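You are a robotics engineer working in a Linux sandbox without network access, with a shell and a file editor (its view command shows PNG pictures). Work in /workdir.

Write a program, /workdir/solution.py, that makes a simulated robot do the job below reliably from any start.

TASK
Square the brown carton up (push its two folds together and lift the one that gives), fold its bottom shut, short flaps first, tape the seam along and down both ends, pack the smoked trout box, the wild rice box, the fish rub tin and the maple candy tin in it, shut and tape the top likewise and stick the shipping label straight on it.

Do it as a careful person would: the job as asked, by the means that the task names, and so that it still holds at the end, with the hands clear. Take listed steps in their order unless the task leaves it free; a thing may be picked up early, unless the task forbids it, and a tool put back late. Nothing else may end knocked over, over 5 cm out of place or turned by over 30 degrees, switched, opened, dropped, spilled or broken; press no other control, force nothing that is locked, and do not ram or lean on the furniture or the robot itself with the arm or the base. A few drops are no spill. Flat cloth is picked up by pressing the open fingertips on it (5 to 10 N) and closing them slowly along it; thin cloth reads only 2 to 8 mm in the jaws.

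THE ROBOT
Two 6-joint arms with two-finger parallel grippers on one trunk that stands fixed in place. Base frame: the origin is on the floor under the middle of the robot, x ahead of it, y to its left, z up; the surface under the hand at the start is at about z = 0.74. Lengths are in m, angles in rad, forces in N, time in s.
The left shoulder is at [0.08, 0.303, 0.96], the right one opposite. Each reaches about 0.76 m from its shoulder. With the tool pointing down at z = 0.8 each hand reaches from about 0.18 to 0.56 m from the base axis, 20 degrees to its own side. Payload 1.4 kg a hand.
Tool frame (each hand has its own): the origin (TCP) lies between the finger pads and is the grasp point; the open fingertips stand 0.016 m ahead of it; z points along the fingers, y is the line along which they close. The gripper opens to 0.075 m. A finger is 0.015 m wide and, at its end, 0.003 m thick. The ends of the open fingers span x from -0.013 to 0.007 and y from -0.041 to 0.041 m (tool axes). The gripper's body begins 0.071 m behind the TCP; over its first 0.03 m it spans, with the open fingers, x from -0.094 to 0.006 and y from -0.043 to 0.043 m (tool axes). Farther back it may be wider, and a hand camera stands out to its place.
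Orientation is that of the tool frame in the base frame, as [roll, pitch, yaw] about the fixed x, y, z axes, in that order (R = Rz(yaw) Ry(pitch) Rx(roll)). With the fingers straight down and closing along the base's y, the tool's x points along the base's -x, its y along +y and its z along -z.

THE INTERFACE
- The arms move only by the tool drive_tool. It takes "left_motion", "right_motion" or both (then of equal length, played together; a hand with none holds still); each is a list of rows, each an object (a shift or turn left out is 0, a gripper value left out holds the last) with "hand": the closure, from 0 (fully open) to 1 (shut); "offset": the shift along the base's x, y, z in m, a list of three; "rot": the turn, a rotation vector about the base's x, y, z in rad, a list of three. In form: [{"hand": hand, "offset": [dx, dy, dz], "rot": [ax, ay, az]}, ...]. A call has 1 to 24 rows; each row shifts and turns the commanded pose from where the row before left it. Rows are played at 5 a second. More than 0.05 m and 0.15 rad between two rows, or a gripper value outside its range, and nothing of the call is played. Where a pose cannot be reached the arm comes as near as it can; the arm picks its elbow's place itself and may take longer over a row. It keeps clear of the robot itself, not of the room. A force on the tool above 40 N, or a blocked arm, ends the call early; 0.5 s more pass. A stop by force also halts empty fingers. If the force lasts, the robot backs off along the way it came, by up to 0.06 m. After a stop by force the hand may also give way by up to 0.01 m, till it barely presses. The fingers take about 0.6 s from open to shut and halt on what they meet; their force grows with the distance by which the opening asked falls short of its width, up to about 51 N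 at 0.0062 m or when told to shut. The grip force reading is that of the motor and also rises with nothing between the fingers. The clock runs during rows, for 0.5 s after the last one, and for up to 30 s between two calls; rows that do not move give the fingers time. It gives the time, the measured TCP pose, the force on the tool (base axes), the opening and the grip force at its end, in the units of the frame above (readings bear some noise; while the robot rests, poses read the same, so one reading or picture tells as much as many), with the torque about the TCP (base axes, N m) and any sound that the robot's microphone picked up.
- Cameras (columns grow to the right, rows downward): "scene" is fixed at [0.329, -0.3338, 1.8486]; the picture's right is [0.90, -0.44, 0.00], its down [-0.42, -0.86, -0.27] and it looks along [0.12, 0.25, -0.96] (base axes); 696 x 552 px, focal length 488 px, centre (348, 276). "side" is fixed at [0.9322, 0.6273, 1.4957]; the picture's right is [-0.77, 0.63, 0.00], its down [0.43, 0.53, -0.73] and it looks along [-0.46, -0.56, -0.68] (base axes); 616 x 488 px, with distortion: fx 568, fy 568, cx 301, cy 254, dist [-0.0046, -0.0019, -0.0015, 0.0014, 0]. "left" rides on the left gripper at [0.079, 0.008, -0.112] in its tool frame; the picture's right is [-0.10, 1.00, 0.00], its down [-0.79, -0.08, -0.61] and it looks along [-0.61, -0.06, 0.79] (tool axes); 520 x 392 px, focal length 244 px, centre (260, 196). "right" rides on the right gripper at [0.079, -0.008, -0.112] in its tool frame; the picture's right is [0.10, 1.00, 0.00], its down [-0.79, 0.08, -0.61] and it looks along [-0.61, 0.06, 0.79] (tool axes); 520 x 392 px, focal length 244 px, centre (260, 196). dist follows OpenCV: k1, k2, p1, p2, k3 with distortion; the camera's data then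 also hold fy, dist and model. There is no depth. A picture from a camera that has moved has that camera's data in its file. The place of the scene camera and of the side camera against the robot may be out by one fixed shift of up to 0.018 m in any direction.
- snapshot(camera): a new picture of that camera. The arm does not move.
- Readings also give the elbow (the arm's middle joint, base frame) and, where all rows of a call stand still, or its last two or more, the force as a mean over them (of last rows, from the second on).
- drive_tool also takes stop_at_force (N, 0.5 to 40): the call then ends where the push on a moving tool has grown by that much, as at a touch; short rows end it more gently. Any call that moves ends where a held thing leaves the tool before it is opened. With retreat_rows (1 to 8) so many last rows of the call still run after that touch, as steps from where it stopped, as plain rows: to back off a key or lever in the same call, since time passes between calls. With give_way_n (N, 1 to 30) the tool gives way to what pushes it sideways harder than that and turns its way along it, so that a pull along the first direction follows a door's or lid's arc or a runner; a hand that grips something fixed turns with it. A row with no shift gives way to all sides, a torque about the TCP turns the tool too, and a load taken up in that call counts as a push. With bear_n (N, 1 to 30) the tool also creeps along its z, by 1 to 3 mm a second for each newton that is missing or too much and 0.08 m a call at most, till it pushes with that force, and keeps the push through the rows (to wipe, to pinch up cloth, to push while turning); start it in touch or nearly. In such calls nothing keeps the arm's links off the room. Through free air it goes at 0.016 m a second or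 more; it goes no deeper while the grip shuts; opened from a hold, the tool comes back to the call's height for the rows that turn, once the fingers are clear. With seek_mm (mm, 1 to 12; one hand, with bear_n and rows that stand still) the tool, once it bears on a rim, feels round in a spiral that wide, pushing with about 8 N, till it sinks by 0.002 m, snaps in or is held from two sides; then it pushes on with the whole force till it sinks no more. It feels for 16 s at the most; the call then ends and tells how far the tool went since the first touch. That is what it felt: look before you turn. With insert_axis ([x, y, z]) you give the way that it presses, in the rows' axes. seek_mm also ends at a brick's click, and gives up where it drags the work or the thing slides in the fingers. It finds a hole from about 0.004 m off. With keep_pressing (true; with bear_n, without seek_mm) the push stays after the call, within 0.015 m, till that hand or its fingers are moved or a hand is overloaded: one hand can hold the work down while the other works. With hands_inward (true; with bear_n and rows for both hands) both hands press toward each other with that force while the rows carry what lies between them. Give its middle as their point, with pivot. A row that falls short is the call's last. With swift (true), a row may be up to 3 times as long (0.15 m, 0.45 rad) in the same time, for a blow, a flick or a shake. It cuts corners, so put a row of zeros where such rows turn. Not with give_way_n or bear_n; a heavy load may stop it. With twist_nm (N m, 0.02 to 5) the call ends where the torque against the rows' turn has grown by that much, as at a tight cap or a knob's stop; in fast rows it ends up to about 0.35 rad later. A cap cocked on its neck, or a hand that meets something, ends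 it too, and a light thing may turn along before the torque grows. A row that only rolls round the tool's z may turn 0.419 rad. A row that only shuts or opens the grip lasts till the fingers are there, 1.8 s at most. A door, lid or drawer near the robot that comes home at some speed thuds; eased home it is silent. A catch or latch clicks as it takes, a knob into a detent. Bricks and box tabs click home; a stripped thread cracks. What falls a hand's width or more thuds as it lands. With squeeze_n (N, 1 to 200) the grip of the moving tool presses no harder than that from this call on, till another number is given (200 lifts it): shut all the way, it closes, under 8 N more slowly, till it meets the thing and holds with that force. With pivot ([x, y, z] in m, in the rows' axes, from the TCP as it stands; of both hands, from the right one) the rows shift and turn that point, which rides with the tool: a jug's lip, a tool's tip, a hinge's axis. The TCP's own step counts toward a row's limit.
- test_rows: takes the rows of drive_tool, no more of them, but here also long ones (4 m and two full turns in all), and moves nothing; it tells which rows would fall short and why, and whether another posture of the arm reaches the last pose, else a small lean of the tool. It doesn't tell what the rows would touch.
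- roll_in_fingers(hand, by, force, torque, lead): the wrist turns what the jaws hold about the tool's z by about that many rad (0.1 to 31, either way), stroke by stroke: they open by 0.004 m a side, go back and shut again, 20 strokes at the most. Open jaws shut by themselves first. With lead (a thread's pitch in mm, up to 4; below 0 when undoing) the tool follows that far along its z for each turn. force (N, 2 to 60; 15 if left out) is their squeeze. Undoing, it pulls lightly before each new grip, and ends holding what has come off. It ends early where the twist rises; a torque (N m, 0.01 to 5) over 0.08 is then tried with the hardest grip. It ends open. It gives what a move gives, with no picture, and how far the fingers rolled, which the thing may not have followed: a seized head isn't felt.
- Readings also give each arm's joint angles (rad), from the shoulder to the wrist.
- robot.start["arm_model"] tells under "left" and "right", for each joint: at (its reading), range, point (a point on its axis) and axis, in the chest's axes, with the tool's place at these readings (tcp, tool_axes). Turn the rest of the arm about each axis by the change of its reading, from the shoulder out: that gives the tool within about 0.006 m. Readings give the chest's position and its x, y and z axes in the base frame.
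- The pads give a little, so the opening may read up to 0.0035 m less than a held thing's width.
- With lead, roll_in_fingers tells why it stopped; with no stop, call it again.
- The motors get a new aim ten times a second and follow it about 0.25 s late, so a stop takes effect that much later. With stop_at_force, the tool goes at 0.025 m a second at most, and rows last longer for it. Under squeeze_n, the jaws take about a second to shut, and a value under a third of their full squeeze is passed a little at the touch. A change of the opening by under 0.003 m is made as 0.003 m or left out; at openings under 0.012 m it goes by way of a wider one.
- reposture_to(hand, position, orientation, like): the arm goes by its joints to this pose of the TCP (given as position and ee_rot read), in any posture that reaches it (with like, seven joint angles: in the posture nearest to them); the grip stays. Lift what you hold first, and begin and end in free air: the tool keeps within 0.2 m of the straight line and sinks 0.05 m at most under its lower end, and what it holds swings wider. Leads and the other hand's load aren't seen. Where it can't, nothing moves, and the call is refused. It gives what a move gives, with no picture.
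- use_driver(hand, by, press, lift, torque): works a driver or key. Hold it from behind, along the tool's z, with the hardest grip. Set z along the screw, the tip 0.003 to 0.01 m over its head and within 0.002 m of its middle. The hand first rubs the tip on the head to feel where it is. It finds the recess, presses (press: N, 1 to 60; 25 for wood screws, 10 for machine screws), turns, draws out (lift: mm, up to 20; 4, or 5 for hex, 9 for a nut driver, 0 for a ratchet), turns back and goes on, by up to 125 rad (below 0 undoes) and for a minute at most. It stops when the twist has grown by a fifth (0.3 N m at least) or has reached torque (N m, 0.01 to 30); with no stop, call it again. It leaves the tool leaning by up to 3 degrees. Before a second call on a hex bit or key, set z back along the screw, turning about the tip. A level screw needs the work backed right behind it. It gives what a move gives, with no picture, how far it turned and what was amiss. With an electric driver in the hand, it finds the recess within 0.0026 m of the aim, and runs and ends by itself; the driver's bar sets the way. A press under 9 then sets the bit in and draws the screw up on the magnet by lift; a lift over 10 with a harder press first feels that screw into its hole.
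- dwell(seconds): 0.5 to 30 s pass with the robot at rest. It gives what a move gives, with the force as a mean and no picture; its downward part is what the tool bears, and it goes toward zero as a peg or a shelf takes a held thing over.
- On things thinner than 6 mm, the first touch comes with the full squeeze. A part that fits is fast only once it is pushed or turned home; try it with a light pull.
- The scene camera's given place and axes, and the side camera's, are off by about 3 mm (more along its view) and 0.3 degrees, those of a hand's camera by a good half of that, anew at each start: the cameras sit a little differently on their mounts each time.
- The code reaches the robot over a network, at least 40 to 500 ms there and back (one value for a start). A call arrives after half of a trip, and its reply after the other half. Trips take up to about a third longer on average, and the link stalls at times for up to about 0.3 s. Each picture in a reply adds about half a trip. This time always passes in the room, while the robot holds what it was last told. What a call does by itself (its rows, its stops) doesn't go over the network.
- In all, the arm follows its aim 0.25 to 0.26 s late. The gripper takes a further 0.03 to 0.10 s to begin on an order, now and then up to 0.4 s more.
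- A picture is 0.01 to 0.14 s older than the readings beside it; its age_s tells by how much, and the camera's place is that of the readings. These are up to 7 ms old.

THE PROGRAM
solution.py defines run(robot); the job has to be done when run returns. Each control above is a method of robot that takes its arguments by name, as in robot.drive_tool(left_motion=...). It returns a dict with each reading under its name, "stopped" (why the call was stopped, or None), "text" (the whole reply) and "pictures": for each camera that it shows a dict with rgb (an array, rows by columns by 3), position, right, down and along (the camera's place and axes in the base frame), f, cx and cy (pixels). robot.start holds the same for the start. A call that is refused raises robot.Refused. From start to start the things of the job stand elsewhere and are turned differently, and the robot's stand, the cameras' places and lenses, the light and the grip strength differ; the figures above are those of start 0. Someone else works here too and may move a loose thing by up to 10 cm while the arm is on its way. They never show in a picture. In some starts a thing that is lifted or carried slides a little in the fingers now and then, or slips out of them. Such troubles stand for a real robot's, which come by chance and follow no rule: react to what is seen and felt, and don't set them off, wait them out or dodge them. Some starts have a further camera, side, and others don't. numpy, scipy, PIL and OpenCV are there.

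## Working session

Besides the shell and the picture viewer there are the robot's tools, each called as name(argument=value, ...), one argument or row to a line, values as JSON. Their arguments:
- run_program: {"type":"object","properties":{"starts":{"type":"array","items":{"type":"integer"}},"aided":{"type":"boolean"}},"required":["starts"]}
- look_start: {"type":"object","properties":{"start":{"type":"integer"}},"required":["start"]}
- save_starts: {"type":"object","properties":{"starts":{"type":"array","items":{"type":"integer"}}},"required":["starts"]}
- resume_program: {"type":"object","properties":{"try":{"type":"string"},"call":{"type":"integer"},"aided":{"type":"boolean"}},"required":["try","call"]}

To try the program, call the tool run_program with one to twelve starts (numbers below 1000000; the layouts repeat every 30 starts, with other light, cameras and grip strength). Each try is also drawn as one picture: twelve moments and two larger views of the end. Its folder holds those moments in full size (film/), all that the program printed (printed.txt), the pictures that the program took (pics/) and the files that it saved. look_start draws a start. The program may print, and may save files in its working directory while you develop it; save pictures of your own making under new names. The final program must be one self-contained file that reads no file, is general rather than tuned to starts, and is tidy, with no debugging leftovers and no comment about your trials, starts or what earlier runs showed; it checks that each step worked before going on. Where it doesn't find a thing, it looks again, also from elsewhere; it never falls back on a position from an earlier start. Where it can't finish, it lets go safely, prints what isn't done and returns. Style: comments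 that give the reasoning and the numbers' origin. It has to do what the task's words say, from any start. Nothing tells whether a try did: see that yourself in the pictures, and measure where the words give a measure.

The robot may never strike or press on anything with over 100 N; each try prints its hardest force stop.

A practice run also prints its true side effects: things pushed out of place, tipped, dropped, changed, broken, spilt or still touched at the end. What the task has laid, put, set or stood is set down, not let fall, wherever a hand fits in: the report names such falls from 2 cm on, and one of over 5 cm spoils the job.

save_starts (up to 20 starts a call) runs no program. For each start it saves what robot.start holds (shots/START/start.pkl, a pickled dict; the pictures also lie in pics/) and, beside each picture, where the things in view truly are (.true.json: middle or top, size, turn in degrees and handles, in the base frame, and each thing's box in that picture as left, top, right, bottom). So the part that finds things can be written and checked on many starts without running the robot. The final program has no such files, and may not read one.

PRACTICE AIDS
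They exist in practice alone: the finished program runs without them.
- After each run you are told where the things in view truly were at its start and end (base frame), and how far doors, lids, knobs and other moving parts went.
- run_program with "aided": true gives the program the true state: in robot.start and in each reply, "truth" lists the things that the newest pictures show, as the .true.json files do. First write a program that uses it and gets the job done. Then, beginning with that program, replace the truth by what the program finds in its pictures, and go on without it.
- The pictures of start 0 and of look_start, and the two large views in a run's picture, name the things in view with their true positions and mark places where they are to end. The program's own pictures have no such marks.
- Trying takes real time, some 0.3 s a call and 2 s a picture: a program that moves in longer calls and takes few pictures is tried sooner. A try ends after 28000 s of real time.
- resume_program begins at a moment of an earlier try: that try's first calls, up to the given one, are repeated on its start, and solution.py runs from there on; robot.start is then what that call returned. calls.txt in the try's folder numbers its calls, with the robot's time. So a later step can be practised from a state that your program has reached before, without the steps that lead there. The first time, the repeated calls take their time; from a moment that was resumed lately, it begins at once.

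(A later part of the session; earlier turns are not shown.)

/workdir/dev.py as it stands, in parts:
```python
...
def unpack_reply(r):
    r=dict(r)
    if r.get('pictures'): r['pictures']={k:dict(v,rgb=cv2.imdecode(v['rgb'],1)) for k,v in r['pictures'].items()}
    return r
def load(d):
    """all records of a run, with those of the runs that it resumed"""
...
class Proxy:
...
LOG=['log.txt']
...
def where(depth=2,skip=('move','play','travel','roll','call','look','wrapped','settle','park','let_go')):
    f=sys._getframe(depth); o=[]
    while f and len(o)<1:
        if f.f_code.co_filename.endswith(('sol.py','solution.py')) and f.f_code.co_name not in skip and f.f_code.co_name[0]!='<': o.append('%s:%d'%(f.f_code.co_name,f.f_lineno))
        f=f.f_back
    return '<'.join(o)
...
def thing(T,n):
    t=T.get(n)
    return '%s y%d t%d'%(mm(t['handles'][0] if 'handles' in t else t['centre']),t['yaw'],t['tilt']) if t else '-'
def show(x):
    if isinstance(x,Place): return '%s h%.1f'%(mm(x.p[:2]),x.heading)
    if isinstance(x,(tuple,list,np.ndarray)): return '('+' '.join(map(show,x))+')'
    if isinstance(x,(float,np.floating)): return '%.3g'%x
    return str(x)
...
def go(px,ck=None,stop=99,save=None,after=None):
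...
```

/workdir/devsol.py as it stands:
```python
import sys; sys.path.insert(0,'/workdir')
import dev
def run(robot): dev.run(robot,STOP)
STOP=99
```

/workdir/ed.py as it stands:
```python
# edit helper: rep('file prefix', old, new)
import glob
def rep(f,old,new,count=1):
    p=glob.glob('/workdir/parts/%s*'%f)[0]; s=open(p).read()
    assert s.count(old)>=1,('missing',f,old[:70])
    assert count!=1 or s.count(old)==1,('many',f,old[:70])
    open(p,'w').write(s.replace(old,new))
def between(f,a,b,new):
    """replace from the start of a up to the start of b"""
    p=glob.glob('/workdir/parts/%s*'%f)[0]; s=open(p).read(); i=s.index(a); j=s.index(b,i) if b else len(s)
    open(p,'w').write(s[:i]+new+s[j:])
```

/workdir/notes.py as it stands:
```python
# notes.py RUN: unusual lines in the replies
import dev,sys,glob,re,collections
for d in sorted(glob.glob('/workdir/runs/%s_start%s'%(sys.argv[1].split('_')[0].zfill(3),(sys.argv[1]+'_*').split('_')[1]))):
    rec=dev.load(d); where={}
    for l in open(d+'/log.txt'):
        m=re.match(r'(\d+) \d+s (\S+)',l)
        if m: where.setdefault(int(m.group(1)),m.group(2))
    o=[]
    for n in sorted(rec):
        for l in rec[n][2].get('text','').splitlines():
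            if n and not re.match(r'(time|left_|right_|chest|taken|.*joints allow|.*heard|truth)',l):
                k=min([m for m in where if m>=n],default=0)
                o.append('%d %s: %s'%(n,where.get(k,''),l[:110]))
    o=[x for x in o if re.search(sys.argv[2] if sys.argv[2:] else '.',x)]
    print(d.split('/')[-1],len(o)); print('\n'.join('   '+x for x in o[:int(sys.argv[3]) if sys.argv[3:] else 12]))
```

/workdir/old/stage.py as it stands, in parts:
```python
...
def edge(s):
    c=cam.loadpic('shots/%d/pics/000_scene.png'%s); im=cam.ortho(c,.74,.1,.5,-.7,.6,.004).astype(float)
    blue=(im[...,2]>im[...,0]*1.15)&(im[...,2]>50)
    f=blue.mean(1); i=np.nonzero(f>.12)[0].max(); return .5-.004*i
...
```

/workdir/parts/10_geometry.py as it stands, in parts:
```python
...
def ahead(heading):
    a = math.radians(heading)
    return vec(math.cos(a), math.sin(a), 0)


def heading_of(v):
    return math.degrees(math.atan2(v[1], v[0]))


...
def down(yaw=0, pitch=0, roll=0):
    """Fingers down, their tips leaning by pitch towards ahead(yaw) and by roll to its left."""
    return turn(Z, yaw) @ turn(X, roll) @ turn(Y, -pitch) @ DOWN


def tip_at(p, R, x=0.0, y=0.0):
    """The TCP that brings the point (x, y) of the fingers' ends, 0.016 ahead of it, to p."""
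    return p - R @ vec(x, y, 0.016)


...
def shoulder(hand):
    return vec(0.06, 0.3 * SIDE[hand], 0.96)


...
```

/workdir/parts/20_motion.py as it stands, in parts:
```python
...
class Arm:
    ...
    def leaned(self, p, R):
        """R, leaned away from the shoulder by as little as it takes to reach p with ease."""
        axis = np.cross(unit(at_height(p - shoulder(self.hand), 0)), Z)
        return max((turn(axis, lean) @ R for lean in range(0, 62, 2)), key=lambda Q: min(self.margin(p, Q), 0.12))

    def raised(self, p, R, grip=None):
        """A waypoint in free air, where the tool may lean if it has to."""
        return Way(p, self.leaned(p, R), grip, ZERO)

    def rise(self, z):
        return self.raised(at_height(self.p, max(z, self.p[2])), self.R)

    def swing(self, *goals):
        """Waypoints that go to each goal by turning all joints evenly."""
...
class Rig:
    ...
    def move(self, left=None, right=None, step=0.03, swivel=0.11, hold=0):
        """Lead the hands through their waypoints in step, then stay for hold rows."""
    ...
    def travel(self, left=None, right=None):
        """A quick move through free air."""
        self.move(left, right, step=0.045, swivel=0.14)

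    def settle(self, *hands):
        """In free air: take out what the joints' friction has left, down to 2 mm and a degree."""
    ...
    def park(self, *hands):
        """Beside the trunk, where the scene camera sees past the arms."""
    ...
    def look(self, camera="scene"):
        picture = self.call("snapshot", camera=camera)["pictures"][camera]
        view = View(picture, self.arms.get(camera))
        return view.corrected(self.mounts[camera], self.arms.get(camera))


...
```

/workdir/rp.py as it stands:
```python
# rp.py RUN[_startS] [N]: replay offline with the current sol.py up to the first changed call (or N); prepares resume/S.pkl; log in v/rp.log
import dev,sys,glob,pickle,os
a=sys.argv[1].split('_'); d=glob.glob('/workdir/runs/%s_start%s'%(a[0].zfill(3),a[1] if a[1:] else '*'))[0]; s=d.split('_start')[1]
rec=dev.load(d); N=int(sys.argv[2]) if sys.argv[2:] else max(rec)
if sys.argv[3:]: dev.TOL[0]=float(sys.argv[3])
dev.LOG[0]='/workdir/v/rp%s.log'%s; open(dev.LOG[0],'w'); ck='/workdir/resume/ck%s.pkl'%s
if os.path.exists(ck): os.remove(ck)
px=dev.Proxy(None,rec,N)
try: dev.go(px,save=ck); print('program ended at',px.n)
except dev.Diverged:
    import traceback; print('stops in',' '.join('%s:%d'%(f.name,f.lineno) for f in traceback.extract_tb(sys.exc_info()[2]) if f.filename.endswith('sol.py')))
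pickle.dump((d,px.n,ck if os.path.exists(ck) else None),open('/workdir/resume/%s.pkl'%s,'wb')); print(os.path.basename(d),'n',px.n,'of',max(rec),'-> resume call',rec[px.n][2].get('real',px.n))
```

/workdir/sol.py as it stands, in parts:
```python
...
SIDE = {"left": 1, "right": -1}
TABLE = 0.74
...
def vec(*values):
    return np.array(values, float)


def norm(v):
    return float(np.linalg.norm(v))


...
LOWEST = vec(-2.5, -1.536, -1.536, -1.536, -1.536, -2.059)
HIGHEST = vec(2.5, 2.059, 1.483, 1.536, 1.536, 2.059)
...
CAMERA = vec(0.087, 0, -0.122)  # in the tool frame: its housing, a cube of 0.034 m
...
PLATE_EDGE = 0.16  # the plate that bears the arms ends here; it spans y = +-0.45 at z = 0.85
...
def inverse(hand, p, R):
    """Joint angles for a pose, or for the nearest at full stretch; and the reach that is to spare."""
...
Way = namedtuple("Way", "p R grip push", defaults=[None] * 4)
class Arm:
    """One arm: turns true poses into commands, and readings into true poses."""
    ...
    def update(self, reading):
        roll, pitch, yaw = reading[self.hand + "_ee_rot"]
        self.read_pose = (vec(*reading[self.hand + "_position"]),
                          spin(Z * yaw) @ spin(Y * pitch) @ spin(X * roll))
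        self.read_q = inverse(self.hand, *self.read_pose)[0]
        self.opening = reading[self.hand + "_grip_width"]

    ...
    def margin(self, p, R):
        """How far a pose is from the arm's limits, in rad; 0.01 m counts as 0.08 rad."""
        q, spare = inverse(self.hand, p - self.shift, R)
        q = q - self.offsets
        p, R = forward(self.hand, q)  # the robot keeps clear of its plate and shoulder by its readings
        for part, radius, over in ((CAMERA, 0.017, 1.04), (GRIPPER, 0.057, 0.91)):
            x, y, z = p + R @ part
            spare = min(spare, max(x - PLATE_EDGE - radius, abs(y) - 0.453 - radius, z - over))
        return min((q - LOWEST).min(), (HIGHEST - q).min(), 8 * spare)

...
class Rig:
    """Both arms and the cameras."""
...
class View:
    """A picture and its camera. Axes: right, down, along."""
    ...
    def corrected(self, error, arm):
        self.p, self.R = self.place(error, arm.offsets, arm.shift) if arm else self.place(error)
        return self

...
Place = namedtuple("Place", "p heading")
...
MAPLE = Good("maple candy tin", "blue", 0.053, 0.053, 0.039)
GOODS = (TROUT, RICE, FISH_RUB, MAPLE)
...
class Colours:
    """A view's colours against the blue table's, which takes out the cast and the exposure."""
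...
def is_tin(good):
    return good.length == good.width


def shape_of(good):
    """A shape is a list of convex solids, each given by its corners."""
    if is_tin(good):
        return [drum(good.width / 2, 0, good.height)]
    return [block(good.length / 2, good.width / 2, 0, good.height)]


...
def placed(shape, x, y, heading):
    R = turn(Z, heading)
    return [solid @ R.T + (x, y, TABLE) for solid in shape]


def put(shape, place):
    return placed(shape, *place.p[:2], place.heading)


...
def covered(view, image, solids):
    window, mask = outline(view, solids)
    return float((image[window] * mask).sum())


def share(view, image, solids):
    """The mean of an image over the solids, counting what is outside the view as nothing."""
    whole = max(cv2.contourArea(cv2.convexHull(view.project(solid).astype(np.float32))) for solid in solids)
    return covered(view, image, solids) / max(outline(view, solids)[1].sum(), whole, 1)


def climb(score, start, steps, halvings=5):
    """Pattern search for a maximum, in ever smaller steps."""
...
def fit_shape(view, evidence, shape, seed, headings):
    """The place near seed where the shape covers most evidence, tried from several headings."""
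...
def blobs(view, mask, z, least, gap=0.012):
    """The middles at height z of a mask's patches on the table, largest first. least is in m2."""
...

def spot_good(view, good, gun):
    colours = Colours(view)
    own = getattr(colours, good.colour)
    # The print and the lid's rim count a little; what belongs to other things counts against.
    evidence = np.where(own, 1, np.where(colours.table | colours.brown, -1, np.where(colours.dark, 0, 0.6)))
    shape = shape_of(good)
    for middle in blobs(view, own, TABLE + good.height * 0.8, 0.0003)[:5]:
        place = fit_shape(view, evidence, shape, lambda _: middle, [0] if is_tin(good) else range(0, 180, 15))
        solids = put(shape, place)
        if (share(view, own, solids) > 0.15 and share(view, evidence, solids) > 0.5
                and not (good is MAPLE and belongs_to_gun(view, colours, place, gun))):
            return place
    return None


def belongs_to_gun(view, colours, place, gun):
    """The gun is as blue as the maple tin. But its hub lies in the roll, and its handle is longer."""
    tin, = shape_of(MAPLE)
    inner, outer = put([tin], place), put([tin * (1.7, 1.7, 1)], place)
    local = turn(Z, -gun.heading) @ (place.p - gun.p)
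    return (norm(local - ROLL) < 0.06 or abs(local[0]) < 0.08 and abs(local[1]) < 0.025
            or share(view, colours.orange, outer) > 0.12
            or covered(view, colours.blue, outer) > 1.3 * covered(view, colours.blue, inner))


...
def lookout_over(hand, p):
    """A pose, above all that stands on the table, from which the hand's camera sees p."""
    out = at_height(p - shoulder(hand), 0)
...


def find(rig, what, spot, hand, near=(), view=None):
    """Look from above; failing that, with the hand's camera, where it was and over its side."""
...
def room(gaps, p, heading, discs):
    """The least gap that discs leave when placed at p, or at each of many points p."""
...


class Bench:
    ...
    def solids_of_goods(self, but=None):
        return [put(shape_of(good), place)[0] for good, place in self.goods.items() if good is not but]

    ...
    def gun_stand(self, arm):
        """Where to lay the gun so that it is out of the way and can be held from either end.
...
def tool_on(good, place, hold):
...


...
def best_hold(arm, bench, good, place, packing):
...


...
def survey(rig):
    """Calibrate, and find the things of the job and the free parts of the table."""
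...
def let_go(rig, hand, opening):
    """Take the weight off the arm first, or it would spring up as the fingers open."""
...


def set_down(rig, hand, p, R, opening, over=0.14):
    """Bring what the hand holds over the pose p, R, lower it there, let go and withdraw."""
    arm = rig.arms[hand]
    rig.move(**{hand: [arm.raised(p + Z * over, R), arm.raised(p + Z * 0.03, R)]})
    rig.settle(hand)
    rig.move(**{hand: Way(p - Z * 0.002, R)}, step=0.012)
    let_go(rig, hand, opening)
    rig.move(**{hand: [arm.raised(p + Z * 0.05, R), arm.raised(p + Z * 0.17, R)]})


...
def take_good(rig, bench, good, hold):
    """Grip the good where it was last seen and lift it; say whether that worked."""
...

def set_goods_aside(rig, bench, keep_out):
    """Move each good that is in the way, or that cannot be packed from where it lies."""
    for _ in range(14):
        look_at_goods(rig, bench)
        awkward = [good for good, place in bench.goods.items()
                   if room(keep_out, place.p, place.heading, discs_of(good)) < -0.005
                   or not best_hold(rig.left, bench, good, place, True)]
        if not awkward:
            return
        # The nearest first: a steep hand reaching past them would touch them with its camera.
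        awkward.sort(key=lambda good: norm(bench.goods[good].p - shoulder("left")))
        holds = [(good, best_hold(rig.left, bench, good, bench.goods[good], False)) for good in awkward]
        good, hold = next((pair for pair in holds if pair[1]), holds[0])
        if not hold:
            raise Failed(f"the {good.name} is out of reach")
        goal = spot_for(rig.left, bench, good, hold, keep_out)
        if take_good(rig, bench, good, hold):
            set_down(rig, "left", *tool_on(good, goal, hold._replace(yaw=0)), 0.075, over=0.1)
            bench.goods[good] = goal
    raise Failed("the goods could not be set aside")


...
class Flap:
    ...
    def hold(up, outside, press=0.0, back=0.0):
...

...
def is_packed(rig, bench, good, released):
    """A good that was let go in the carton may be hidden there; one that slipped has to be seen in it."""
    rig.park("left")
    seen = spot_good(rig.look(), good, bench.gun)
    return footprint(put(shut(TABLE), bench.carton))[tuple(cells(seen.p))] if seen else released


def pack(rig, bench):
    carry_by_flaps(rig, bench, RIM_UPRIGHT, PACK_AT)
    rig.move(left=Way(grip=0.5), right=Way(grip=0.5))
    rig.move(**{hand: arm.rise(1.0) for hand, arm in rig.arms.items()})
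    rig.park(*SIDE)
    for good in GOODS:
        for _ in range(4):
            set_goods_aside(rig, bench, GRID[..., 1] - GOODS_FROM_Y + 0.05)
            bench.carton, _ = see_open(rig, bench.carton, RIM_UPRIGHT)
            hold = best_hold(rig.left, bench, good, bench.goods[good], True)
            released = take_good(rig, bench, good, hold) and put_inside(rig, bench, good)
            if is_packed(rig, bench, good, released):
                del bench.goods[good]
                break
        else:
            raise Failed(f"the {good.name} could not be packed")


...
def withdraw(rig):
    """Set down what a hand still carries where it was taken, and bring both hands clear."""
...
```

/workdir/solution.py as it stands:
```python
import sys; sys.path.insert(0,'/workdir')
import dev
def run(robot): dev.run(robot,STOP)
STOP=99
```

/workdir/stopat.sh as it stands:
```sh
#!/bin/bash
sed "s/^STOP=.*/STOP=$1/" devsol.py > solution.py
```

```bash
cd /workdir && cat > t29.py <<'E'
import sys,glob,pickle,sol,time
from sol import *
new=Arm.margin
def old(self,p,R):
    q, spare = inverse(self.hand, p - self.shift, R)
    x, y, z = p + R @ CAMERA
    clear = max(x - PLATE_EDGE - 0.015, abs(y) - 0.47, z - 1.04)
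    return min((q - self.offsets - LOWEST).min(), (HIGHEST - q + self.offsets).min(), 8 * spare, 8 * clear)
for f in sorted(glob.glob('v/bench_*'))[int(sys.argv[1])::2]:
    arms,bench=pickle.load(open(f,'rb')); o=[]
    for m in (old,new):
        Arm.margin=m; t=time.time()
        try: s=bench.gun_stand(arms['right']); x='%d,%d h%d'%(s.p[0]*1e3+.5,s.p[1]*1e3-.5,s.heading)
        except Failed as e: x='NONE'
        x+=' '+''.join('P' if best_hold(arms['left'],bench,g,p,True) else 'h' if best_hold(arms['left'],bench,g,p,False) else '!' for g,p in bench.goods.items())
        o.append(x)
    print(f[8:-4],'L%d'%(int(f[12:-4])%30),o[0],'' if o[0]==o[1] else '-> '+o[1],'%.1fs'%(time.time()-t))
E
(./py t29.py 0 > v/a.txt & ./py t29.py 1 > v/b.txt; wait); cat v/a.txt v/b.txt | sort
```

```text
096_13 L13 460,-330 h-75 PPPP  0.2s
096_21 L21 250,-180 h-65 PhhP  0.4s
099_15 L15 260,-270 h-85 hPPP  0.3s
099_18 L18 260,-270 h-85 hPPP  0.2s
099_20 L20 480,-380 h-75 PPPP  0.2s
099_22 L22 230,-340 h-90 PPPP  0.1s
099_23 L23 490,-330 h-70 PPPh  0.2s
099_25 L25 240,-280 h-75 hhPh  0.6s
099_26 L26 300,-330 h-80 PPPP  0.1s
099_27 L27 270,-280 h-65 PhhP  0.4s
099_28 L28 290,-310 h-75 PPhP  0.2s
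101_0 L0 490,-330 h-70 PPPP  0.1s
101_1 L1 260,-280 h-65 PPPP  0.1s
101_10 L10 540,-340 h-75 PPhh  0.4s
101_12 L12 260,-270 h-85 PhPP -> 260,-270 h-85 hhPP 0.5s
101_14 L14 330,-330 h-75 PPhh  0.4s
101_29 L29 320,-310 h-70 PPPh  0.2s
101_4 L4 260,-270 h-60 PhhP  0.4s
106_32 L2 260,-270 h-85 PPPh  0.3s
106_33 L3 260,-270 h-85 PPhP  0.3s
106_35 L5 520,-340 h-85 hPPP  0.5s
106_36 L6 500,-330 h-70 PPPP  0.2s
106_37 L7 260,-270 h-85 PhPP  0.3s
106_38 L8 460,-370 h-80 PhPP  0.4s
106_39 L9 240,-220 h-55 PhPP -> 250,-250 h-65 PhPP 0.7s
106_41 L11 270,-330 h-75 PPhh  1.5s
106_46 L16 230,-380 h-90 PPPP  0.1s
106_47 L17 270,-280 h-65 PPhh  0.3s
106_49 L19 260,-270 h-95 PPPP  0.1s
106_54 L24 490,-340 h-75 PPhP  0.3s
```

```bash
cd /workdir && cat > e_b.py <<'E'
from ed import *
between('40','def spot_good(view, good, gun):','def belongs_to_gun','''def evidence_of(colours, good):
    """The print and the lid's rim count a little; what belongs to other things counts against."""
    return np.where(getattr(colours, good.colour), 1,
                    np.where(colours.table | colours.brown, -1, np.where(colours.dark, 0, 0.6)))


def spot_good(view, good, gun, shapes=None):
    colours = Colours(view)
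    own, evidence = getattr(colours, good.colour), evidence_of(colours, good)
    for shape in shapes or [shape_of(good)]:
        headings = [0] if is_tin(good) and not shapes else range(0, 180, 15)
        for middle in blobs(view, own, TABLE + shape[0][:, 2].max() * 0.8, 0.0003)[:5]:
            place = fit_shape(view, evidence, shape, lambda _: middle, headings)
            solids = put(shape, place)
            if (share(view, own, solids) > 0.15 and share(view, evidence, solids) > 0.5
                    and not (good is MAPLE and belongs_to_gun(view, colours, place, gun))):
                return place
    return None


def postures(good):
    """The good's shape lying flat, on its side and on its end. In the last two its thickness is along y."""
    centred = shape_of(good)[0] - Z * good.height / 2
    return [[centred[:, axes] + Z * tall / 2]
            for axes, tall in (((0, 1, 2), good.height), ((0, 2, 1), good.width), ((1, 2, 0), good.length))]


def posture_of(views, good, near):
    """How tall a good stands, and where. One view alone would not tell."""
    areas = []
    for view in views:
        colours = Colours(view)
        others = np.any([getattr(colours, other.colour) for other in GOODS if other is not good], 0)
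        areas.append(np.where(others, -1, evidence_of(colours, good)) * (norm(view.p - near) / view.f) ** 2)
    starts = list(itertools.product(*(at + vec(-0.03, 0, 0.03) for at in near[:2]), range(0, 180, 30)))
    fits = []
    for shape in postures(good):
        def score(pose):
            return sum(covered(view, area, placed(shape, *pose)) for view, area in zip(views, areas))

        fits += [(*climb(score, start, (0.008, 0.008, 6)), shape) for start in sorted(starts, key=score)[-2:]]
    (x, y, heading), _, (solid,) = max(fits, key=lambda fit: fit[1])
    return solid[:, 2].max(), Place(vec(x, y, TABLE), heading)


''')
E
./py e_b.py && ./mk && cat > t30.py <<'E'
import sys,dev,sol,pickle,os,time
from sol import *
dev.TOL[0]=9
def views(k):
    d='runs/%s_start%s'%tuple(k.split('_')); rec=dev.load(d)
    px=dev.Proxy(None,rec,max(rec)); rig=Rig(px); bench=survey(rig)
    def get(n):
        m=n
        while 'left_position' not in rec[m][2]: m-=1
        for a in rig.arms.values(): a.update(rec[m][2])
        r=dev.unpack_reply(rec[n][2]); cam=rec[n][1]['camera']
        return View(r['pictures'][cam],rig.arms.get(cam)).corrected(rig.mounts[cam],rig.arms.get(cam)),{t['name']:t for t in r['truth']}
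    return get,bench
get,bench=views('106_49')
for a,b in ((348,350),(372,374)):
    (va,T),(vb,T2)=get(a),get(b)
    for g in GOODS:
        t=time.time(); s=spot_good(va,g,bench.gun,postures(g))
        h,pl=posture_of([va,vb],g,s.p)
        print(g.name,dev.show(s),'->',h,dev.show(pl),'T',dev.thing(T,g.name),'%.1f'%(time.time()-t))
cv2.imwrite('v/m.png',np.hstack([va.rgb[160:552,:400],vb.rgb])[...,::-1])
E
./py t30.py
```

```text
smoked trout box 356,518 h77.6 -> 0.12 357,517 h78.0 T 360,520,800 y78 t90 0.2
wild rice box 356,424 h-9.0 -> 0.036 356,423 h170.2 T 359,424,758 y171 t0 0.2
fish rub tin 304,341 h120.8 -> 0.039 304,341 h93.4 T 307,342,759 y-88 t0 0.2
maple candy tin 498,334 h39.4 -> 0.039 498,333 h88.9 T 502,335,759 y-58 t0 0.2
smoked trout box 356,519 h77.2 -> 0.12 358,517 h77.2 T 360,520,800 y-11 t90 0.2
wild rice box 356,424 h-9.0 -> 0.036 356,423 h170.2 T 359,424,758 y171 t0 0.2
fish rub tin 304,341 h-2.2 -> 0.039 304,341 h-2.2 T 307,342,759 y-88 t0 0.2
maple candy tin 498,334 h123.4 -> 0.039 499,333 h111.4 T 502,335,759 y-58 t0 0.2
```

View /workdir/v/m.png

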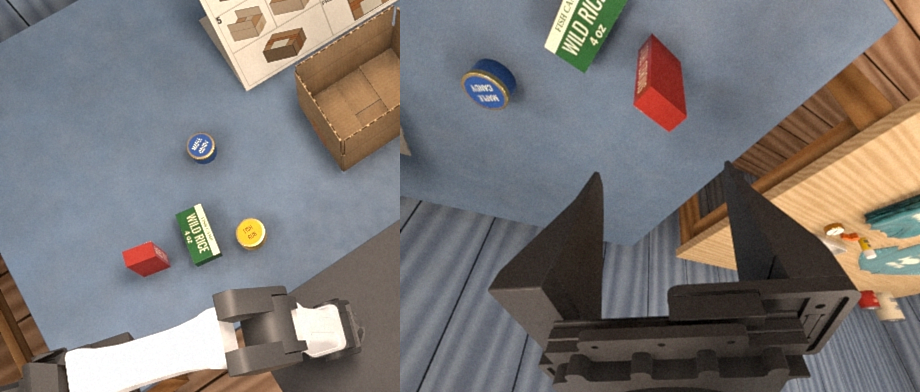

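```bash
cd /workdir && cat > e_c.py <<'E'
from ed import *
rep('60','''    """Bring what the hand holds over the pose p, R, lower it there, let go and withdraw."""
    arm = rig.arms[hand]
    rig.move(**{hand: [arm.raised(p + Z * over, R), arm.raised(p + Z * 0.03, R)]})
    rig.settle(hand)
    rig.move(**{hand: Way(p - Z * 0.002, R)}, step=0.012)
    let_go(rig, hand, opening)
    rig.move(**{hand: [arm.raised(p + Z * 0.05, R), arm.raised(p + Z * 0.17, R)]})
''','''    """Lower what the hand holds to the pose p, R, let go and withdraw. Say whether it got there."""
    arm = rig.arms[hand]
    rig.move(**{hand: [arm.raised(p + Z * over, R), arm.raised(p + Z * 0.03, R)]})
    rig.settle(hand)
    held = arm.opening > 0.01
    if held:
        rig.move(**{hand: Way(p - Z * 0.002, R)}, step=0.012)
    let_go(rig, hand, opening)
    rig.move(**{hand: [arm.raised(p + Z * 0.05, R), arm.raised(p + Z * 0.17, R)]})
    return held
''')
rep('60','''def set_goods_aside(rig, bench, keep_out):
''','''def lay_flat(rig, bench, good):
    """A good that slips from the fingers may land on its side or end. A push at its top tips it back."""
    arm = rig.left
    for _ in range(3):
        rig.park(*SIDE)
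        above = rig.look()
        seen = find(rig, good.name, lambda v: spot_good(v, good, bench.gun, postures(good)), "left",
                    [bench.goods[good].p], above)
        rig.travel(left=arm.swing(lookout_over("left", seen.p)) + [Way(), Way()])
        tall, place = posture_of([above, rig.look("left")], good, seen.p)
        bench.goods[good] = place
        if tall < good.height + 0.005:
            return
        gaps = np.minimum(bench.gaps(bench.solids_of_goods(but=good)), bench.inside)
        lands_on = [(x, 0, good.width / 2) for x in (0.04, tall - 0.01)]
        heading = max(place.heading + 90, place.heading - 90, key=lambda h: room(gaps, place.p, h, lands_on))

        def fingertips(along, over_top):
            p = place.p + ahead(heading) * along + Z * (tall + over_top)
            R = arm.leaned(p + Z * 0.016, down(heading_of(p - shoulder("left"))))
            return Way(tip_at(p, R), R, 1)

        # It is past its balance once the fingertips are over its far lower edge.
        behind, beyond = -good.height / 2 - 0.025, good.height / 2 + 0.02
        rig.move(left=[fingertips(behind, 0.1), fingertips(behind, 0.02)])
        rig.settle("left")
        rig.move(left=[fingertips(behind, -0.012), fingertips(0, -0.012), fingertips(beyond, -0.007)], step=0.01)
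        rig.move(left=arm.rise(0.95))


def set_goods_aside(rig, bench, keep_out):
''')
rep('60','''        if take_good(rig, bench, good, hold):
            set_down(rig, "left", *tool_on(good, goal, hold._replace(yaw=0)), 0.075, over=0.1)
            bench.goods[good] = goal
''','''        if (take_good(rig, bench, good, hold)
                and set_down(rig, "left", *tool_on(good, goal, hold._replace(yaw=0)), 0.075, over=0.1)):
            bench.goods[good] = goal
        else:
            lay_flat(rig, bench, good)
''')
rep('85','''    seen = spot_good(rig.look(), good, bench.gun)
''','''    seen = spot_good(rig.look(), good, bench.gun, None if released else postures(good))
''')
rep('85','''                del bench.goods[good]
                break
''','''                del bench.goods[good]
                break
            lay_flat(rig, bench, good)
''')
E
./py e_c.py && ./mk && ./py rp.py 106_49 346 9; ./py rp.py 106_46 277 9
```

```text
program ended at 79
106_start49 n 79 of 384 -> resume call 79
stops in lay_gun_ready:1317 move_gun:1306 take_gun:1261 settle:423 move:345 play:389 call:317
106_start46 n 45 of 373 -> resume call 45
```

```bash
cd /workdir && sed -n 120,200p dev.py
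```

```text
    spy('spot_good',lambda v,g,gun:'%s %s T %s'%(v.hand or'',g.name[:5],thing(px.truth,g.name)))
    spy('spot_gun',lambda v:'%s T %s'%(v.hand or'',thing(px.truth,'blue tape gun')))
    spy('spot_label',lambda v:'%s T %s'%(v.hand or'',thing(px.truth,'shipping label')))
    def flat(v):
        t=px.truth.get('brown carton'); return 'T %s h%d'%(mm((vec(*t['centre'])-.08*ahead(t['yaw']+180))[:2]),wrap(t['yaw']+90)) if t else ''
    spy('spot_flat',flat); spy('fit_carton',lambda *a:'T '+state(px.truth))
    for n in('still_there',)+tuple(getattr(sol,n).__name__ for n in dir(sol) if n.startswith('is_') and n!='is_tin'): spy(n,lambda *a:'')
    def seat_true(rig):
        t=px.truth.get('blue tape gun')
        if not t: return ''
        p,R=rig.right.pose(); h=R.T@(vec(*t['handles'][0])-p); c=R.T@(vec(*t['centre'])-vec(*t['handles'][0]))
        return 'T h %s tilt %.1f'%(mm(h),-math.degrees(math.atan2(c[2],c[0])))
    spy('gun_seat',seat_true)
    TC=sol.tape_contrast
    def tc(*a):
        r=TC(*a); log('%d  = contrast %s'%(px.n,' '.join('%d'%(x*100) for x in r))); return r
    sol.tape_contrast=tc
    SH=sol.share
    def sh(*a):
        r=SH(*a); w=sys._getframe(1).f_code.co_name
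        if w in('stick_label','is_labelled','still_there'): log('%d  = share %s %.3f'%(px.n,w,r))
        return r
    sol.share=sh
    A=sol.adjust
    def adjust(views):
        key='/workdir/v/adj_%x.pkl'%int(sum(int(v.rgb[::7,::7].sum())*(i+1) for i,v in enumerate(views)))
        r=pickle.load(open(key,'rb')) if os.path.exists(key) else A(views); pickle.dump(r,open(key,'wb'))
        log('  = adjust miss %.2f scene %s'%(r[1],mm(r[0][0,:3])),*[np.degrees(r[0][i,6:12]).round(1) for i in(1,2)]); return r
    sol.adjust=adjust
def go(px,ck=None,stop=99,save=None,after=None):
    instrument(px)
    try:
        if ck: k0,px.n,rig,bench=pickle.load(open(ck,'rb')); rig.robot=px
        else: rig=Rig(px); k0=0; bench=survey(rig)
        for k,(name,step) in enumerate(STEPS):
            if k<k0: continue
            if save: rig.robot=None; pickle.dump((k,px.n,rig,bench),open(save,'wb')); rig.robot=px
            if k>=stop: break
            log('== %d %s (call %d, %.0f s)'%(k,name,px.n,px.time)); step(rig,bench)
        else: rig.park(*SIDE)
        if after: after(rig,bench)
        log('== END',px.n,px.time); ok='ok'
    except Failed as e:
        ok='FAILED %s @%s'%(e,' '.join('%s:%d'%(f.name,f.lineno) for f in traceback.extract_tb(e.__traceback__)[1:] if f.name not in('wrapped','move','play'))); log('==',px.n,ok)
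    except Exception: ok=traceback.format_exc()[-500:]; log(ok)
    if px.robot:
        print(px.n,ok[:200])
        if ok!='ok':
            for cam in('scene','side'):
                try: px.snapshot(camera=cam)
                except Exception: pass
def run(robot,stop=99,after=None,last=1e9):
    LAST[0]=last
    try: run1(robot,stop,after)
    except Diverged: pass
def run1(robot,stop,after):
    """resume/START.pkl, if there, says what to resume"""
    start=os.getcwd().split('_start')[-1]; cfg='/workdir/resume/%s.pkl'%start
    if robot.start['time']>0:
        parent,upto,ck=pickle.load(open(cfg,'rb')); px=Proxy(robot,load(parent),upto,out='rec.pkl'); px.write(('parent',parent,upto)); go(px,ck,stop,after=after)
    else: go(Proxy(robot,out='rec.pkl'),None,stop,after=after)
```

```bash
cd /workdir && cat > rpo.sh <<'E'
#!/bin/bash
# rpo.sh OLD_SOL RUN_S N : checkpoint made with the old code, then checked with the present one from there
cp $1 sol.py; ./py rp.py $2 $3 9; ./mk
./py - <<P
import dev,pickle,sys,traceback
s='$2'.split('_')[1]; d,n,ck=pickle.load(open('/workdir/resume/%s.pkl'%s,'rb')); dev.TOL[0]=9; dev.LOG[0]='/workdir/v/rp%s.log'%s
px=dev.Proxy(None,dev.load(d),n)
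try: dev.go(px,ck); print('program ended at',px.n)
except dev.Diverged: print('new code stops at',px.n,'in',' '.join('%s:%d'%(f.name,f.lineno) for f in traceback.extract_tb(sys.exc_info()[2]) if f.filename.endswith('sol.py')))
P
E
chmod +x rpo.sh; cp runs/105_start1003/solution.py old/sol106.py; ./rpo.sh old/sol106.py 106_49 346;  ./rpo.sh old/sol106.py 106_46 277
```

```text
stops in pack:2090 is_packed:2075 look:427 call:305
106_start49 n 346 of 384 -> resume call 346
program ended at 332
stops in tape_bottom:1983 tape_seam:1969 use_gun:1937 lay_gun_down:1847 set_down:1244 move:333 play:377 call:305
106_start46 n 277 of 373 -> resume call 277
new code stops at 217 in tape_bottom:2068 tape_seam:2054 use_gun:2012 lay_tape:1983 move:345 play:389 call:317
```

```bash
cd /workdir && tail -12 v/rp49.log | cut -c1-250; echo; tail -14 v/rp46.log | cut -c1-200; ./lg 106_46 205 219 | cut -c1-150
```

```text
325 647s carry_by_flaps:1673 L[-3,0,-1 r2 w2.6] R[1,-3,-2 r2 w2.7] c 400,18,793 h0.3 t90 w92 B[90 92 - -] 
326 648s carry_by_flaps:1674 L[-2,0,0 r2 w2.6] R[1,-3,0 r2 w2.7] c 400,18,793 h0.0 t90 w92 B[90 92 - -] 
327 649s carry_by_flaps:1675* L[-2,1,0 r1 w2.6] R[3,-3,0 r1 w2.7] c 402,18,792 h0.3 t90 w92 B[90 92 - -] 
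328 650s carry_by_flaps:1675* L[-2,1,0 r1 w2.6] R[2,-2,0 r1 w2.7] 
329 651s pack:2166 L[2,0,1 r1 w37.6] R[-2,4,0 r2 w37.7] c 400,18,792 h0.8 t90 w92 
330 652s pack:2167 L[1,2,-3 r1 w37.6] R[-3,2,-5 r2 w37.7] 
331 656s pack:2168 L[-1,1,0 r0 w37.6] R[2,-3,-2 r1 w37.7]  
332  = spot_good 411,521 h0.0  smoke T 416,521,754 y180 t0
332  = spot_good 356,424 h-8.6  wild  T 359,424,758 y171 t0
332  = spot_good 304,341 h4.1  fish  T 307,342,759 y-88 t0
332  = spot_good 280,-422 h1.5  maple T 502,335,759 y-58 t0
== 332 FAILED the maple candy tin is out of reach @pack:2171 set_goods_aside:1396

== 5 tape its bottom (call 204, 0 s)
206 449s see_while_held:1726 R[1,-1,-1 r0 w0.0] c 450,-104,871 h0.5 t90 w92 B[89 95 52 52] 
207  = fit_carton (449,-104 h-0.1 (53.1 51 95 95 3.5) 0.327) T c 450,-104,871 h0.5 t90 w92 B[89 95 52 52]
208 452s hold_seam:1831 L[1,0,-8 r1 w59.7] 
209 453s hold_seam:1832* L[0,0,1 r0 w59.7] 
210 457s hold_seam:1833 L[-6,3,7 r1 w56.4] D94  B[90 95 90 90] 
211  = fit_carton (448,-102 h1.8 () 0.556) T  B[90 95 90 90]
212  = spot_gun None  T -
213 461s find:986 R[2,-1,1 r0 w74.4] 
214  = spot_gun 231,-390 h-90.8 right T -
215 464s find:988 R[-4,0,-1 r0 w74.4]  B[90 95 90 90] T[0 - -1 2] 
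217 474s take_gun:1260 R[1,0,-1 r15 w54.6]  B[90 95 90 90] G 232,-382,769 y-90 t0 
217 474s take_gun:1261* R[1,0,-1 r15 w54.6] 
217 474s lay_tape:1983 L[5,-443,-166 r80 w56.4] D315 
206 see_while_held:1641 R[1,-1,-1 r0] 
207 = fit_carton (449,-104 h-0.1 (53.1 51 95 95 3.5) 0.327) T c 450,-104,871 h0.5 t90 w92 B[89 95 52 52]
208 hold_seam:1746 L[1,0,-8 r1 w59.7] 
210 hold_seam:1748 L[-6,3,7 r1 w56.4] D94 B[90 95 90 90] 
211 = fit_carton (448,-102 h1.8 () 0.556) T B[90 95 90 90]
212 = spot_gun None T -
213 find:936 R[2,-1,1 r0 w74.4] 
214 = spot_gun 231,-390 h-90.8 right T -
215 find:938 R[-4,0,-1 r0 w74.4] B[90 95 90 90] T[0 - -1 2] 
217 take_gun:1210 R[1,0,-1 r1 w54.6] B[90 95 90 90] G 232,-382,769 y-90 t0 
218 = share still_there 0.014
218 = still_there True 
219 reach:408 R[0,0,1 r0 w54.6] B[90 95 90 90] 
```

```bash
cd /workdir && grep -n " is not \| is MAPLE\| is [A-Z][A-Z]" sol.py; sed -i 's/good is MAPLE/good == MAPLE/; s/other is not good/other != good/' parts/40*; sed -i 's/good is not but/good != but/' parts/50*; ./rpo.sh old/sol106.py 106_49 346; sed -i 's/(GRIPPER, 0.057, 0.91)/(GRIPPER, -1, 0.91)/' sol.py;  ./py rp.py 106_46 277 9; ./stopat.sh 6
```

```text
328:                 for hand, ways in (("left", left), ("right", right)) if ways is not None}
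822:                    and not (good is MAPLE and belongs_to_gun(view, colours, place, gun))):
839:        others = np.any([getattr(colours, other.colour) for other in GOODS if other is not good], 0)
1072:        return [put(shape_of(good), place)[0] for good, place in self.goods.items() if good is not but]
1647:        raise Failed("the shut carton is not to be seen")
2276:        raise Failed("the shipping label is not straight on the carton")
stops in pack:2090 is_packed:2075 look:427 call:305
106_start49 n 346 of 384 -> resume call 346
new code stops at 346 in pack:2175 is_packed:2160 look:447 call:317
stops in tape_bottom:2068 tape_seam:2054 use_gun:2022 lay_gun_down:1932 set_down:1296 move:345 play:389 call:317
106_start46 n 277 of 373 -> resume call 277
```

resume_program(
  try="106_start46",
  call=277,
  aided=true,
)

```text
start 46: the program ran to its end; ended at 634 s after 12 calls; force stops 0; side effects: none; picture: runs/107_start46/film.png
truly, at the start (base frame, m): brown carton middle [0.38, 0.1, 0.742], turned -90.0 degrees; smoked trout box middle [0.27, 0.33, 0.754], turned -87.0 degrees; brown carton inside top [0.335, 0.1, 0.823], turned -90.0 degrees; wild rice box middle [0.368, 0.288, 0.758], turned 86.0 degrees; fish rub tin middle [0.447, 0.401, 0.759], turned 83.0 degrees; maple candy tin middle [0.357, 0.432, 0.759], turned 81.0 degrees; shipping label middle [0.385, -0.43, 0.815], turned -90.0 degrees; brown carton back bottom flap middle [0.289, -0.06, 0.751], turned to 0.0 degrees (shut 90.0, open 0.0); brown carton left bottom flap middle [0.293, 0.13, 0.748], turned to 0.0 degrees (shut 90.0, open 0.0); brown carton back wall middle [0.38, -0.06, 0.751], turned to 178.0 degrees (shut 90.0, open 0.0); brown carton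 front bottom flap middle [0.289, 0.1, 0.742], turned to 0.0 degrees (shut 90.0, open 0.0); brown carton left wall middle [0.38, 0.13, 0.748], turned to 2.0 degrees (shut 90.0, open 0.0); brown carton left top flap middle [0.467, 0.13, 0.748], turned to 0.0 degrees (shut 90.0, open 0.0); brown carton back top flap middle [0.471, -0.06, 0.751], turned to 0.0 degrees (shut 90.0, open 0.0); brown carton right top flap middle [0.467, -0.09, 0.745], turned to -0.0 degrees (shut 90.0, open 0.0); brown carton front top flap middle [0.471, 0.1, 0.742], turned to 0.0 degrees (shut 90.0, open 0.0)
truly, at the end (base frame, m): brown carton middle [0.371, -0.108, 0.871], turned -90.0 degrees; smoked trout box middle [0.462, 0.508, 0.754], turned 180.0 degrees; brown carton inside top [0.452, -0.108, 0.916], turned -90.0 degrees; wild rice box middle [0.352, 0.335, 0.758], turned 0.0 degrees; fish rub tin middle [0.447, 0.401, 0.759], turned 83.0 degrees; maple candy tin middle [0.357, 0.432, 0.759], turned 81.0 degrees; shipping label middle [0.385, -0.43, 0.815], turned -90.0 degrees; brown carton left bottom flap middle [0.454, -0.033, 0.918], turned to 90.0 degrees (shut 90.0, open 0.0); brown carton right bottom flap middle [0.451, -0.176, 0.915], turned to 95.1 degrees (shut 90.0, open 0.0); brown carton right wall middle [0.453, -0.216, 0.871], turned to 92.2 degrees (shut 90.0, open 0.0); brown carton left wall middle [0.452, 0.007, 0.871], turned to 92.2 degrees (shut 90.0, open 0.0); brown carton front bottom flap middle [0.411, -0.108, 0.922], turned to 90.3 degrees (shut 90.0, open 0.0); brown carton back bottom flap middle [0.493, -0.101, 0.922], turned to 90.2 degrees (shut 90.0, open 0.0); brown carton right top flap middle [0.453, -0.216, 0.784], turned to -0.0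 degrees (shut 90.0, open 0.0); brown carton left top flap middle [0.452, 0.007, 0.784], turned to 0.0 degrees (shut 90.0, open 0.0); brown carton back wall middle [0.534, -0.101, 0.871], turned to 87.8 degrees (shut 90.0, open 0.0)
truly, parts that move: brown carton back bottom flap turns from 90 (shut) to 0 (open) degrees: 0 at the start, -19 to 90.4 on the way, 90.2 at the end; brown carton left bottom flap turns from 90 (shut) to 0 (open) degrees: 0 at the start, -5.7 to 128.1 on the way, 90 at the end; brown carton back wall turns from 90 (shut) to 0 (open) degrees: 178 at the start, 45 to 178 on the way, 87.8 at the end; brown carton front bottom flap turns from 90 (shut) to 0 (open) degrees: 0 at the start, -1.5 to 90.3 on the way, 90.3 at the end; brown carton left wall turns from 90 (shut) to 0 (open) degrees: 2 at the start, 2 to 135 on the way, 92.2 at the end; brown carton left top flap turns from 90 (shut) to 0 (open) degrees: 0 at the start, 0 to 0 on the way, 0 at the end; brown carton back top flap turns from 90 (shut) to 0 (open) degrees: 0 at the start, -1.2 to 2.4 on the way, 1.6 at the end; brown carton right top flap turns from 90 (shut) to 0 (open) degrees: -0 at the start, -0 to -0 on the way, -0 at the end
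289 ok
```

```bash
cd /workdir && ./lg 107_46 277 | cut -c1-160; ./py notes.py 107 . | tail -4; ./mk; ./stopat.sh 8
```

```text
277 set_down:1295 R[0,0,-1 r0 w54.9] B[- 95 90 90] T[- -0 -1 2] G 232,-377,769 y-90 t0 
280 set_down:1296 R[2,1,-1 r0 w54.9] G 232,-377,769 y-90 t0 
282 tape_seam:2055 L[0,-1,-2 r1] R[1,0,-1 r0 w54.9] 
283 = fit_carton (451,-104 h0.5 () 0.963) T 
284 = contrast 60 58 59 57 56 56 56 54 52 51 50 48 48
286 is_taped:2043 L[0,1,3 r0 w75.0] R[1,0,0 r0 w75.0] c 452,-104,871 h0.3 t90 w92 B[90 95 90 90] 
287 = contrast 41 42 44 47
288 = contrast 55 47 45 48
289 is_taped:2047 L[2,0,-2 r1 w75.0] R[0,1,-2 r0 w75.0] 
289 = is_taped True 
== END 289 633.6
107_start46 3
   160 see_while_held:1726: stopped in row 4 (right hand): the held thing left the tool; the commanded pose is now the measured one
   278 set_down:1296: right hand out of reach, approached as far as the arm can: row 3 (row 3: the arm would meet the robot's body; 
   279 set_down:1296: right hand out of reach, approached as far as the arm can: row 1 (row 1: the arm would meet the robot's body; 
```

resume_program(
  try="106_start49",
  call=346,
  aided=true,
)

```text
start 49: the program ran to its end; ended at 685 s after 3 calls; force stops 0; side effects: post trout was dropped, not set down; smoked trout box was let fall 7 cm into its place; picture: runs/108_start49/film.png
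truly, at the start (base frame, m): brown carton middle [0.298, 0.118, 0.742], turned -74.0 degrees; smoked trout box middle [0.236, 0.407, 0.754], turned -85.0 degrees; brown carton inside top [0.256, 0.105, 0.823], turned -74.0 degrees; wild rice box middle [0.359, 0.424, 0.758], turned 171.0 degrees; fish rub tin middle [0.401, 0.308, 0.759], turned -86.0 degrees; maple candy tin middle [0.502, 0.335, 0.759], turned -58.0 degrees; shipping label middle [0.459, -0.416, 0.815], turned -112.0 degrees; brown carton back bottom flap middle [0.256, -0.061, 0.751], turned to 0.0 degrees (shut 90.0, open 0.0); brown carton back wall middle [0.343, -0.036, 0.751], turned to 178.0 degrees (shut 90.0, open 0.0); brown carton front bottom flap middle [0.211, 0.092, 0.742], turned to 0.0 degrees (shut 90.0, open 0.0); brown carton left bottom flap middle [0.206, 0.122, 0.748], turned to 0.0 degrees (shut 90.0, open 0.0); brown carton left wall middle [0.29, 0.147, 0.748], turned to 2.0 degrees (shut 90.0, open 0.0); brown carton back top flap middle [0.431, -0.01, 0.751], turned to 0.0 degrees (shut 90.0, open 0.0); brown carton front top flap middle [0.386, 0.144, 0.742], turned to 0.0 degrees (shut 90.0, open 0.0); brown carton left top flap middle [0.374, 0.171, 0.748], turned to 0.0 degrees (shut 90.0, open 0.0); blue tape gun middle [0.369, -0.238, 0.769], turned -6.0 degrees
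truly, at the end (base frame, m): brown carton middle [0.483, 0.016, 0.792], turned -89.0 degrees; smoked trout box middle [0.36, 0.52, 0.8], turned 78.0 degrees; brown carton inside top [0.401, 0.015, 0.748], turned -89.0 degrees; wild rice box middle [0.359, 0.424, 0.758], turned 171.0 degrees; fish rub tin middle [0.307, 0.342, 0.759], turned -88.0 degrees; maple candy tin middle [0.502, 0.335, 0.759], turned -58.0 degrees; shipping label middle [0.459, -0.416, 0.815], turned -112.0 degrees; blue tape gun middle [0.268, -0.368, 0.769], turned -95.0 degrees; label feeder middle [0.483, -0.425, 0.777], turned -112.0 degrees
truly, parts that move: brown carton back bottom flap turns from 90 (shut) to 0 (open) degrees: 0 at the start, -19.3 to 90.8 on the way, 90 at the end; brown carton back wall turns from 90 (shut) to 0 (open) degrees: 178 at the start, 45 to 178 on the way, 87.8 at the end; brown carton front bottom flap turns from 90 (shut) to 0 (open) degrees: 0 at the start, -0.7 to 90.4 on the way, 90.2 at the end; brown carton left bottom flap turns from 90 (shut) to 0 (open) degrees: 0 at the start, -6 to 138.6 on the way, 90 at the end; brown carton left wall turns from 90 (shut) to 0 (open) degrees: 2 at the start, 2 to 135 on the way, 92.2 at the end; brown carton back top flap turns from 90 (shut) to 0 (open) degrees: 0 at the start, -0.3 to 2.4 on the way, 0.5 at the end; brown carton front top flap turns from 90 (shut) to 0 (open) degrees: 0 at the start, -0.1 to 4.9 on the way, 0.5 at the end; brown carton left top flap turns from 90 (shut) to 0 (open) degrees: 0 at the start, -0.1 to 0.1 on the way, 0 at the end
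347 pped
    r=F(*a,**k); log('%d  = %s %s %s'%(px.n,name,show(r),true(*a))); return r
  File "/workdir/sol.py", line 2160, in is_packed
    seen = spot_good(rig.look(), good, bench.gun, None if released
```

```bash
cd /workdir && tail -8 runs/108_start49/log.txt
```

```text
    r=F(*a,**k); log('%d  = %s %s %s'%(px.n,name,show(r),true(*a))); return r
  File "/workdir/sol.py", line 2160, in is_packed
    seen = spot_good(rig.look(), good, bench.gun, None if released else postures(good))
  File "/workdir/dev.py", line 118, in wrapped
    r=F(*a,**k); log('%d  = %s %s %s'%(px.n,name,show(r),true(*a))); return r
                                                         ~~~~^^^^
TypeError: instrument.<locals>.<lambda>() takes 3 positional arguments but 4 were given
```

```bash
cd /workdir && sed -i "s/spy('spot_good',lambda v,g,gun:/spy('posture_of',lambda v,g,n:'T '+thing(px.truth,g.name)); spy('spot_good',lambda v,g,*_:/" dev.py && ./stopat.sh 8
```

```text
(no output)
```

resume_program(
  try="106_start49",
  call=346,
  aided=true,
)

```text
start 49: the program ran to its end; ended at 841 s after 99 calls; force stops 0; side effects: none; picture: runs/109_start49/film.png
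truly, at the start (base frame, m): brown carton middle [0.298, 0.118, 0.742], turned -74.0 degrees; smoked trout box middle [0.236, 0.407, 0.754], turned -85.0 degrees; brown carton inside top [0.256, 0.105, 0.823], turned -74.0 degrees; wild rice box middle [0.359, 0.424, 0.758], turned 171.0 degrees; fish rub tin middle [0.401, 0.308, 0.759], turned -86.0 degrees; maple candy tin middle [0.502, 0.335, 0.759], turned -58.0 degrees; shipping label middle [0.459, -0.416, 0.815], turned -112.0 degrees; brown carton back bottom flap middle [0.256, -0.061, 0.751], turned to 0.0 degrees (shut 90.0, open 0.0); brown carton back wall middle [0.343, -0.036, 0.751], turned to 178.0 degrees (shut 90.0, open 0.0); brown carton front bottom flap middle [0.211, 0.092, 0.742], turned to 0.0 degrees (shut 90.0, open 0.0); brown carton left bottom flap middle [0.206, 0.122, 0.748], turned to 0.0 degrees (shut 90.0, open 0.0); brown carton left wall middle [0.29, 0.147, 0.748], turned to 2.0 degrees (shut 90.0, open 0.0); brown carton back top flap middle [0.431, -0.01, 0.751], turned to 0.0 degrees (shut 90.0, open 0.0); brown carton front top flap middle [0.386, 0.144, 0.742], turned to 0.0 degrees (shut 90.0, open 0.0); brown carton left top flap middle [0.374, 0.171, 0.748], turned to 0.0 degrees (shut 90.0, open 0.0); blue tape gun middle [0.369, -0.238, 0.769], turned -6.0 degrees
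truly, at the end (base frame, m): brown carton middle [0.476, 0.016, 0.792], turned -89.0 degrees; smoked trout box middle [0.387, 0.018, 0.758], turned -180.0 degrees; wild rice box middle [0.387, 0.02, 0.79], turned -179.0 degrees; fish rub tin middle [0.354, 0.085, 0.767], turned -178.0 degrees; maple candy tin middle [0.43, 0.085, 0.767], turned -146.0 degrees; shipping label middle [0.459, -0.416, 0.815], turned -112.0 degrees; blue tape gun middle [0.268, -0.368, 0.769], turned -95.0 degrees; label feeder middle [0.483, -0.425, 0.777], turned -112.0 degrees
truly, parts that move: brown carton back bottom flap turns from 90 (shut) to 0 (open) degrees: 0 at the start, 0 to 90 on the way, 90 at the end; brown carton back wall turns from 90 (shut) to 0 (open) degrees: 178 at the start, 87.8 to 178 on the way, 87.8 at the end; brown carton front bottom flap turns from 90 (shut) to 0 (open) degrees: 0 at the start, 0 to 90.2 on the way, 90.2 at the end; brown carton left bottom flap turns from 90 (shut) to 0 (open) degrees: 0 at the start, 0 to 90 on the way, 89.9 at the end; brown carton left wall turns from 90 (shut) to 0 (open) degrees: 2 at the start, 2 to 92.2 on the way, 92.2 at the end; brown carton back top flap turns from 90 (shut) to 0 (open) degrees: 0 at the start, -2.1 to 0.5 on the way, -1.5 at the end; brown carton front top flap turns from 90 (shut) to 0 (open) degrees: 0 at the start, 0 to 0.5 on the way, 0.5 at the end; brown carton left top flap turns from 90 (shut) to 0 (open) degrees: 0 at the start, -0.2 to 0 on the way, -0.2 at the end
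445 ok
```

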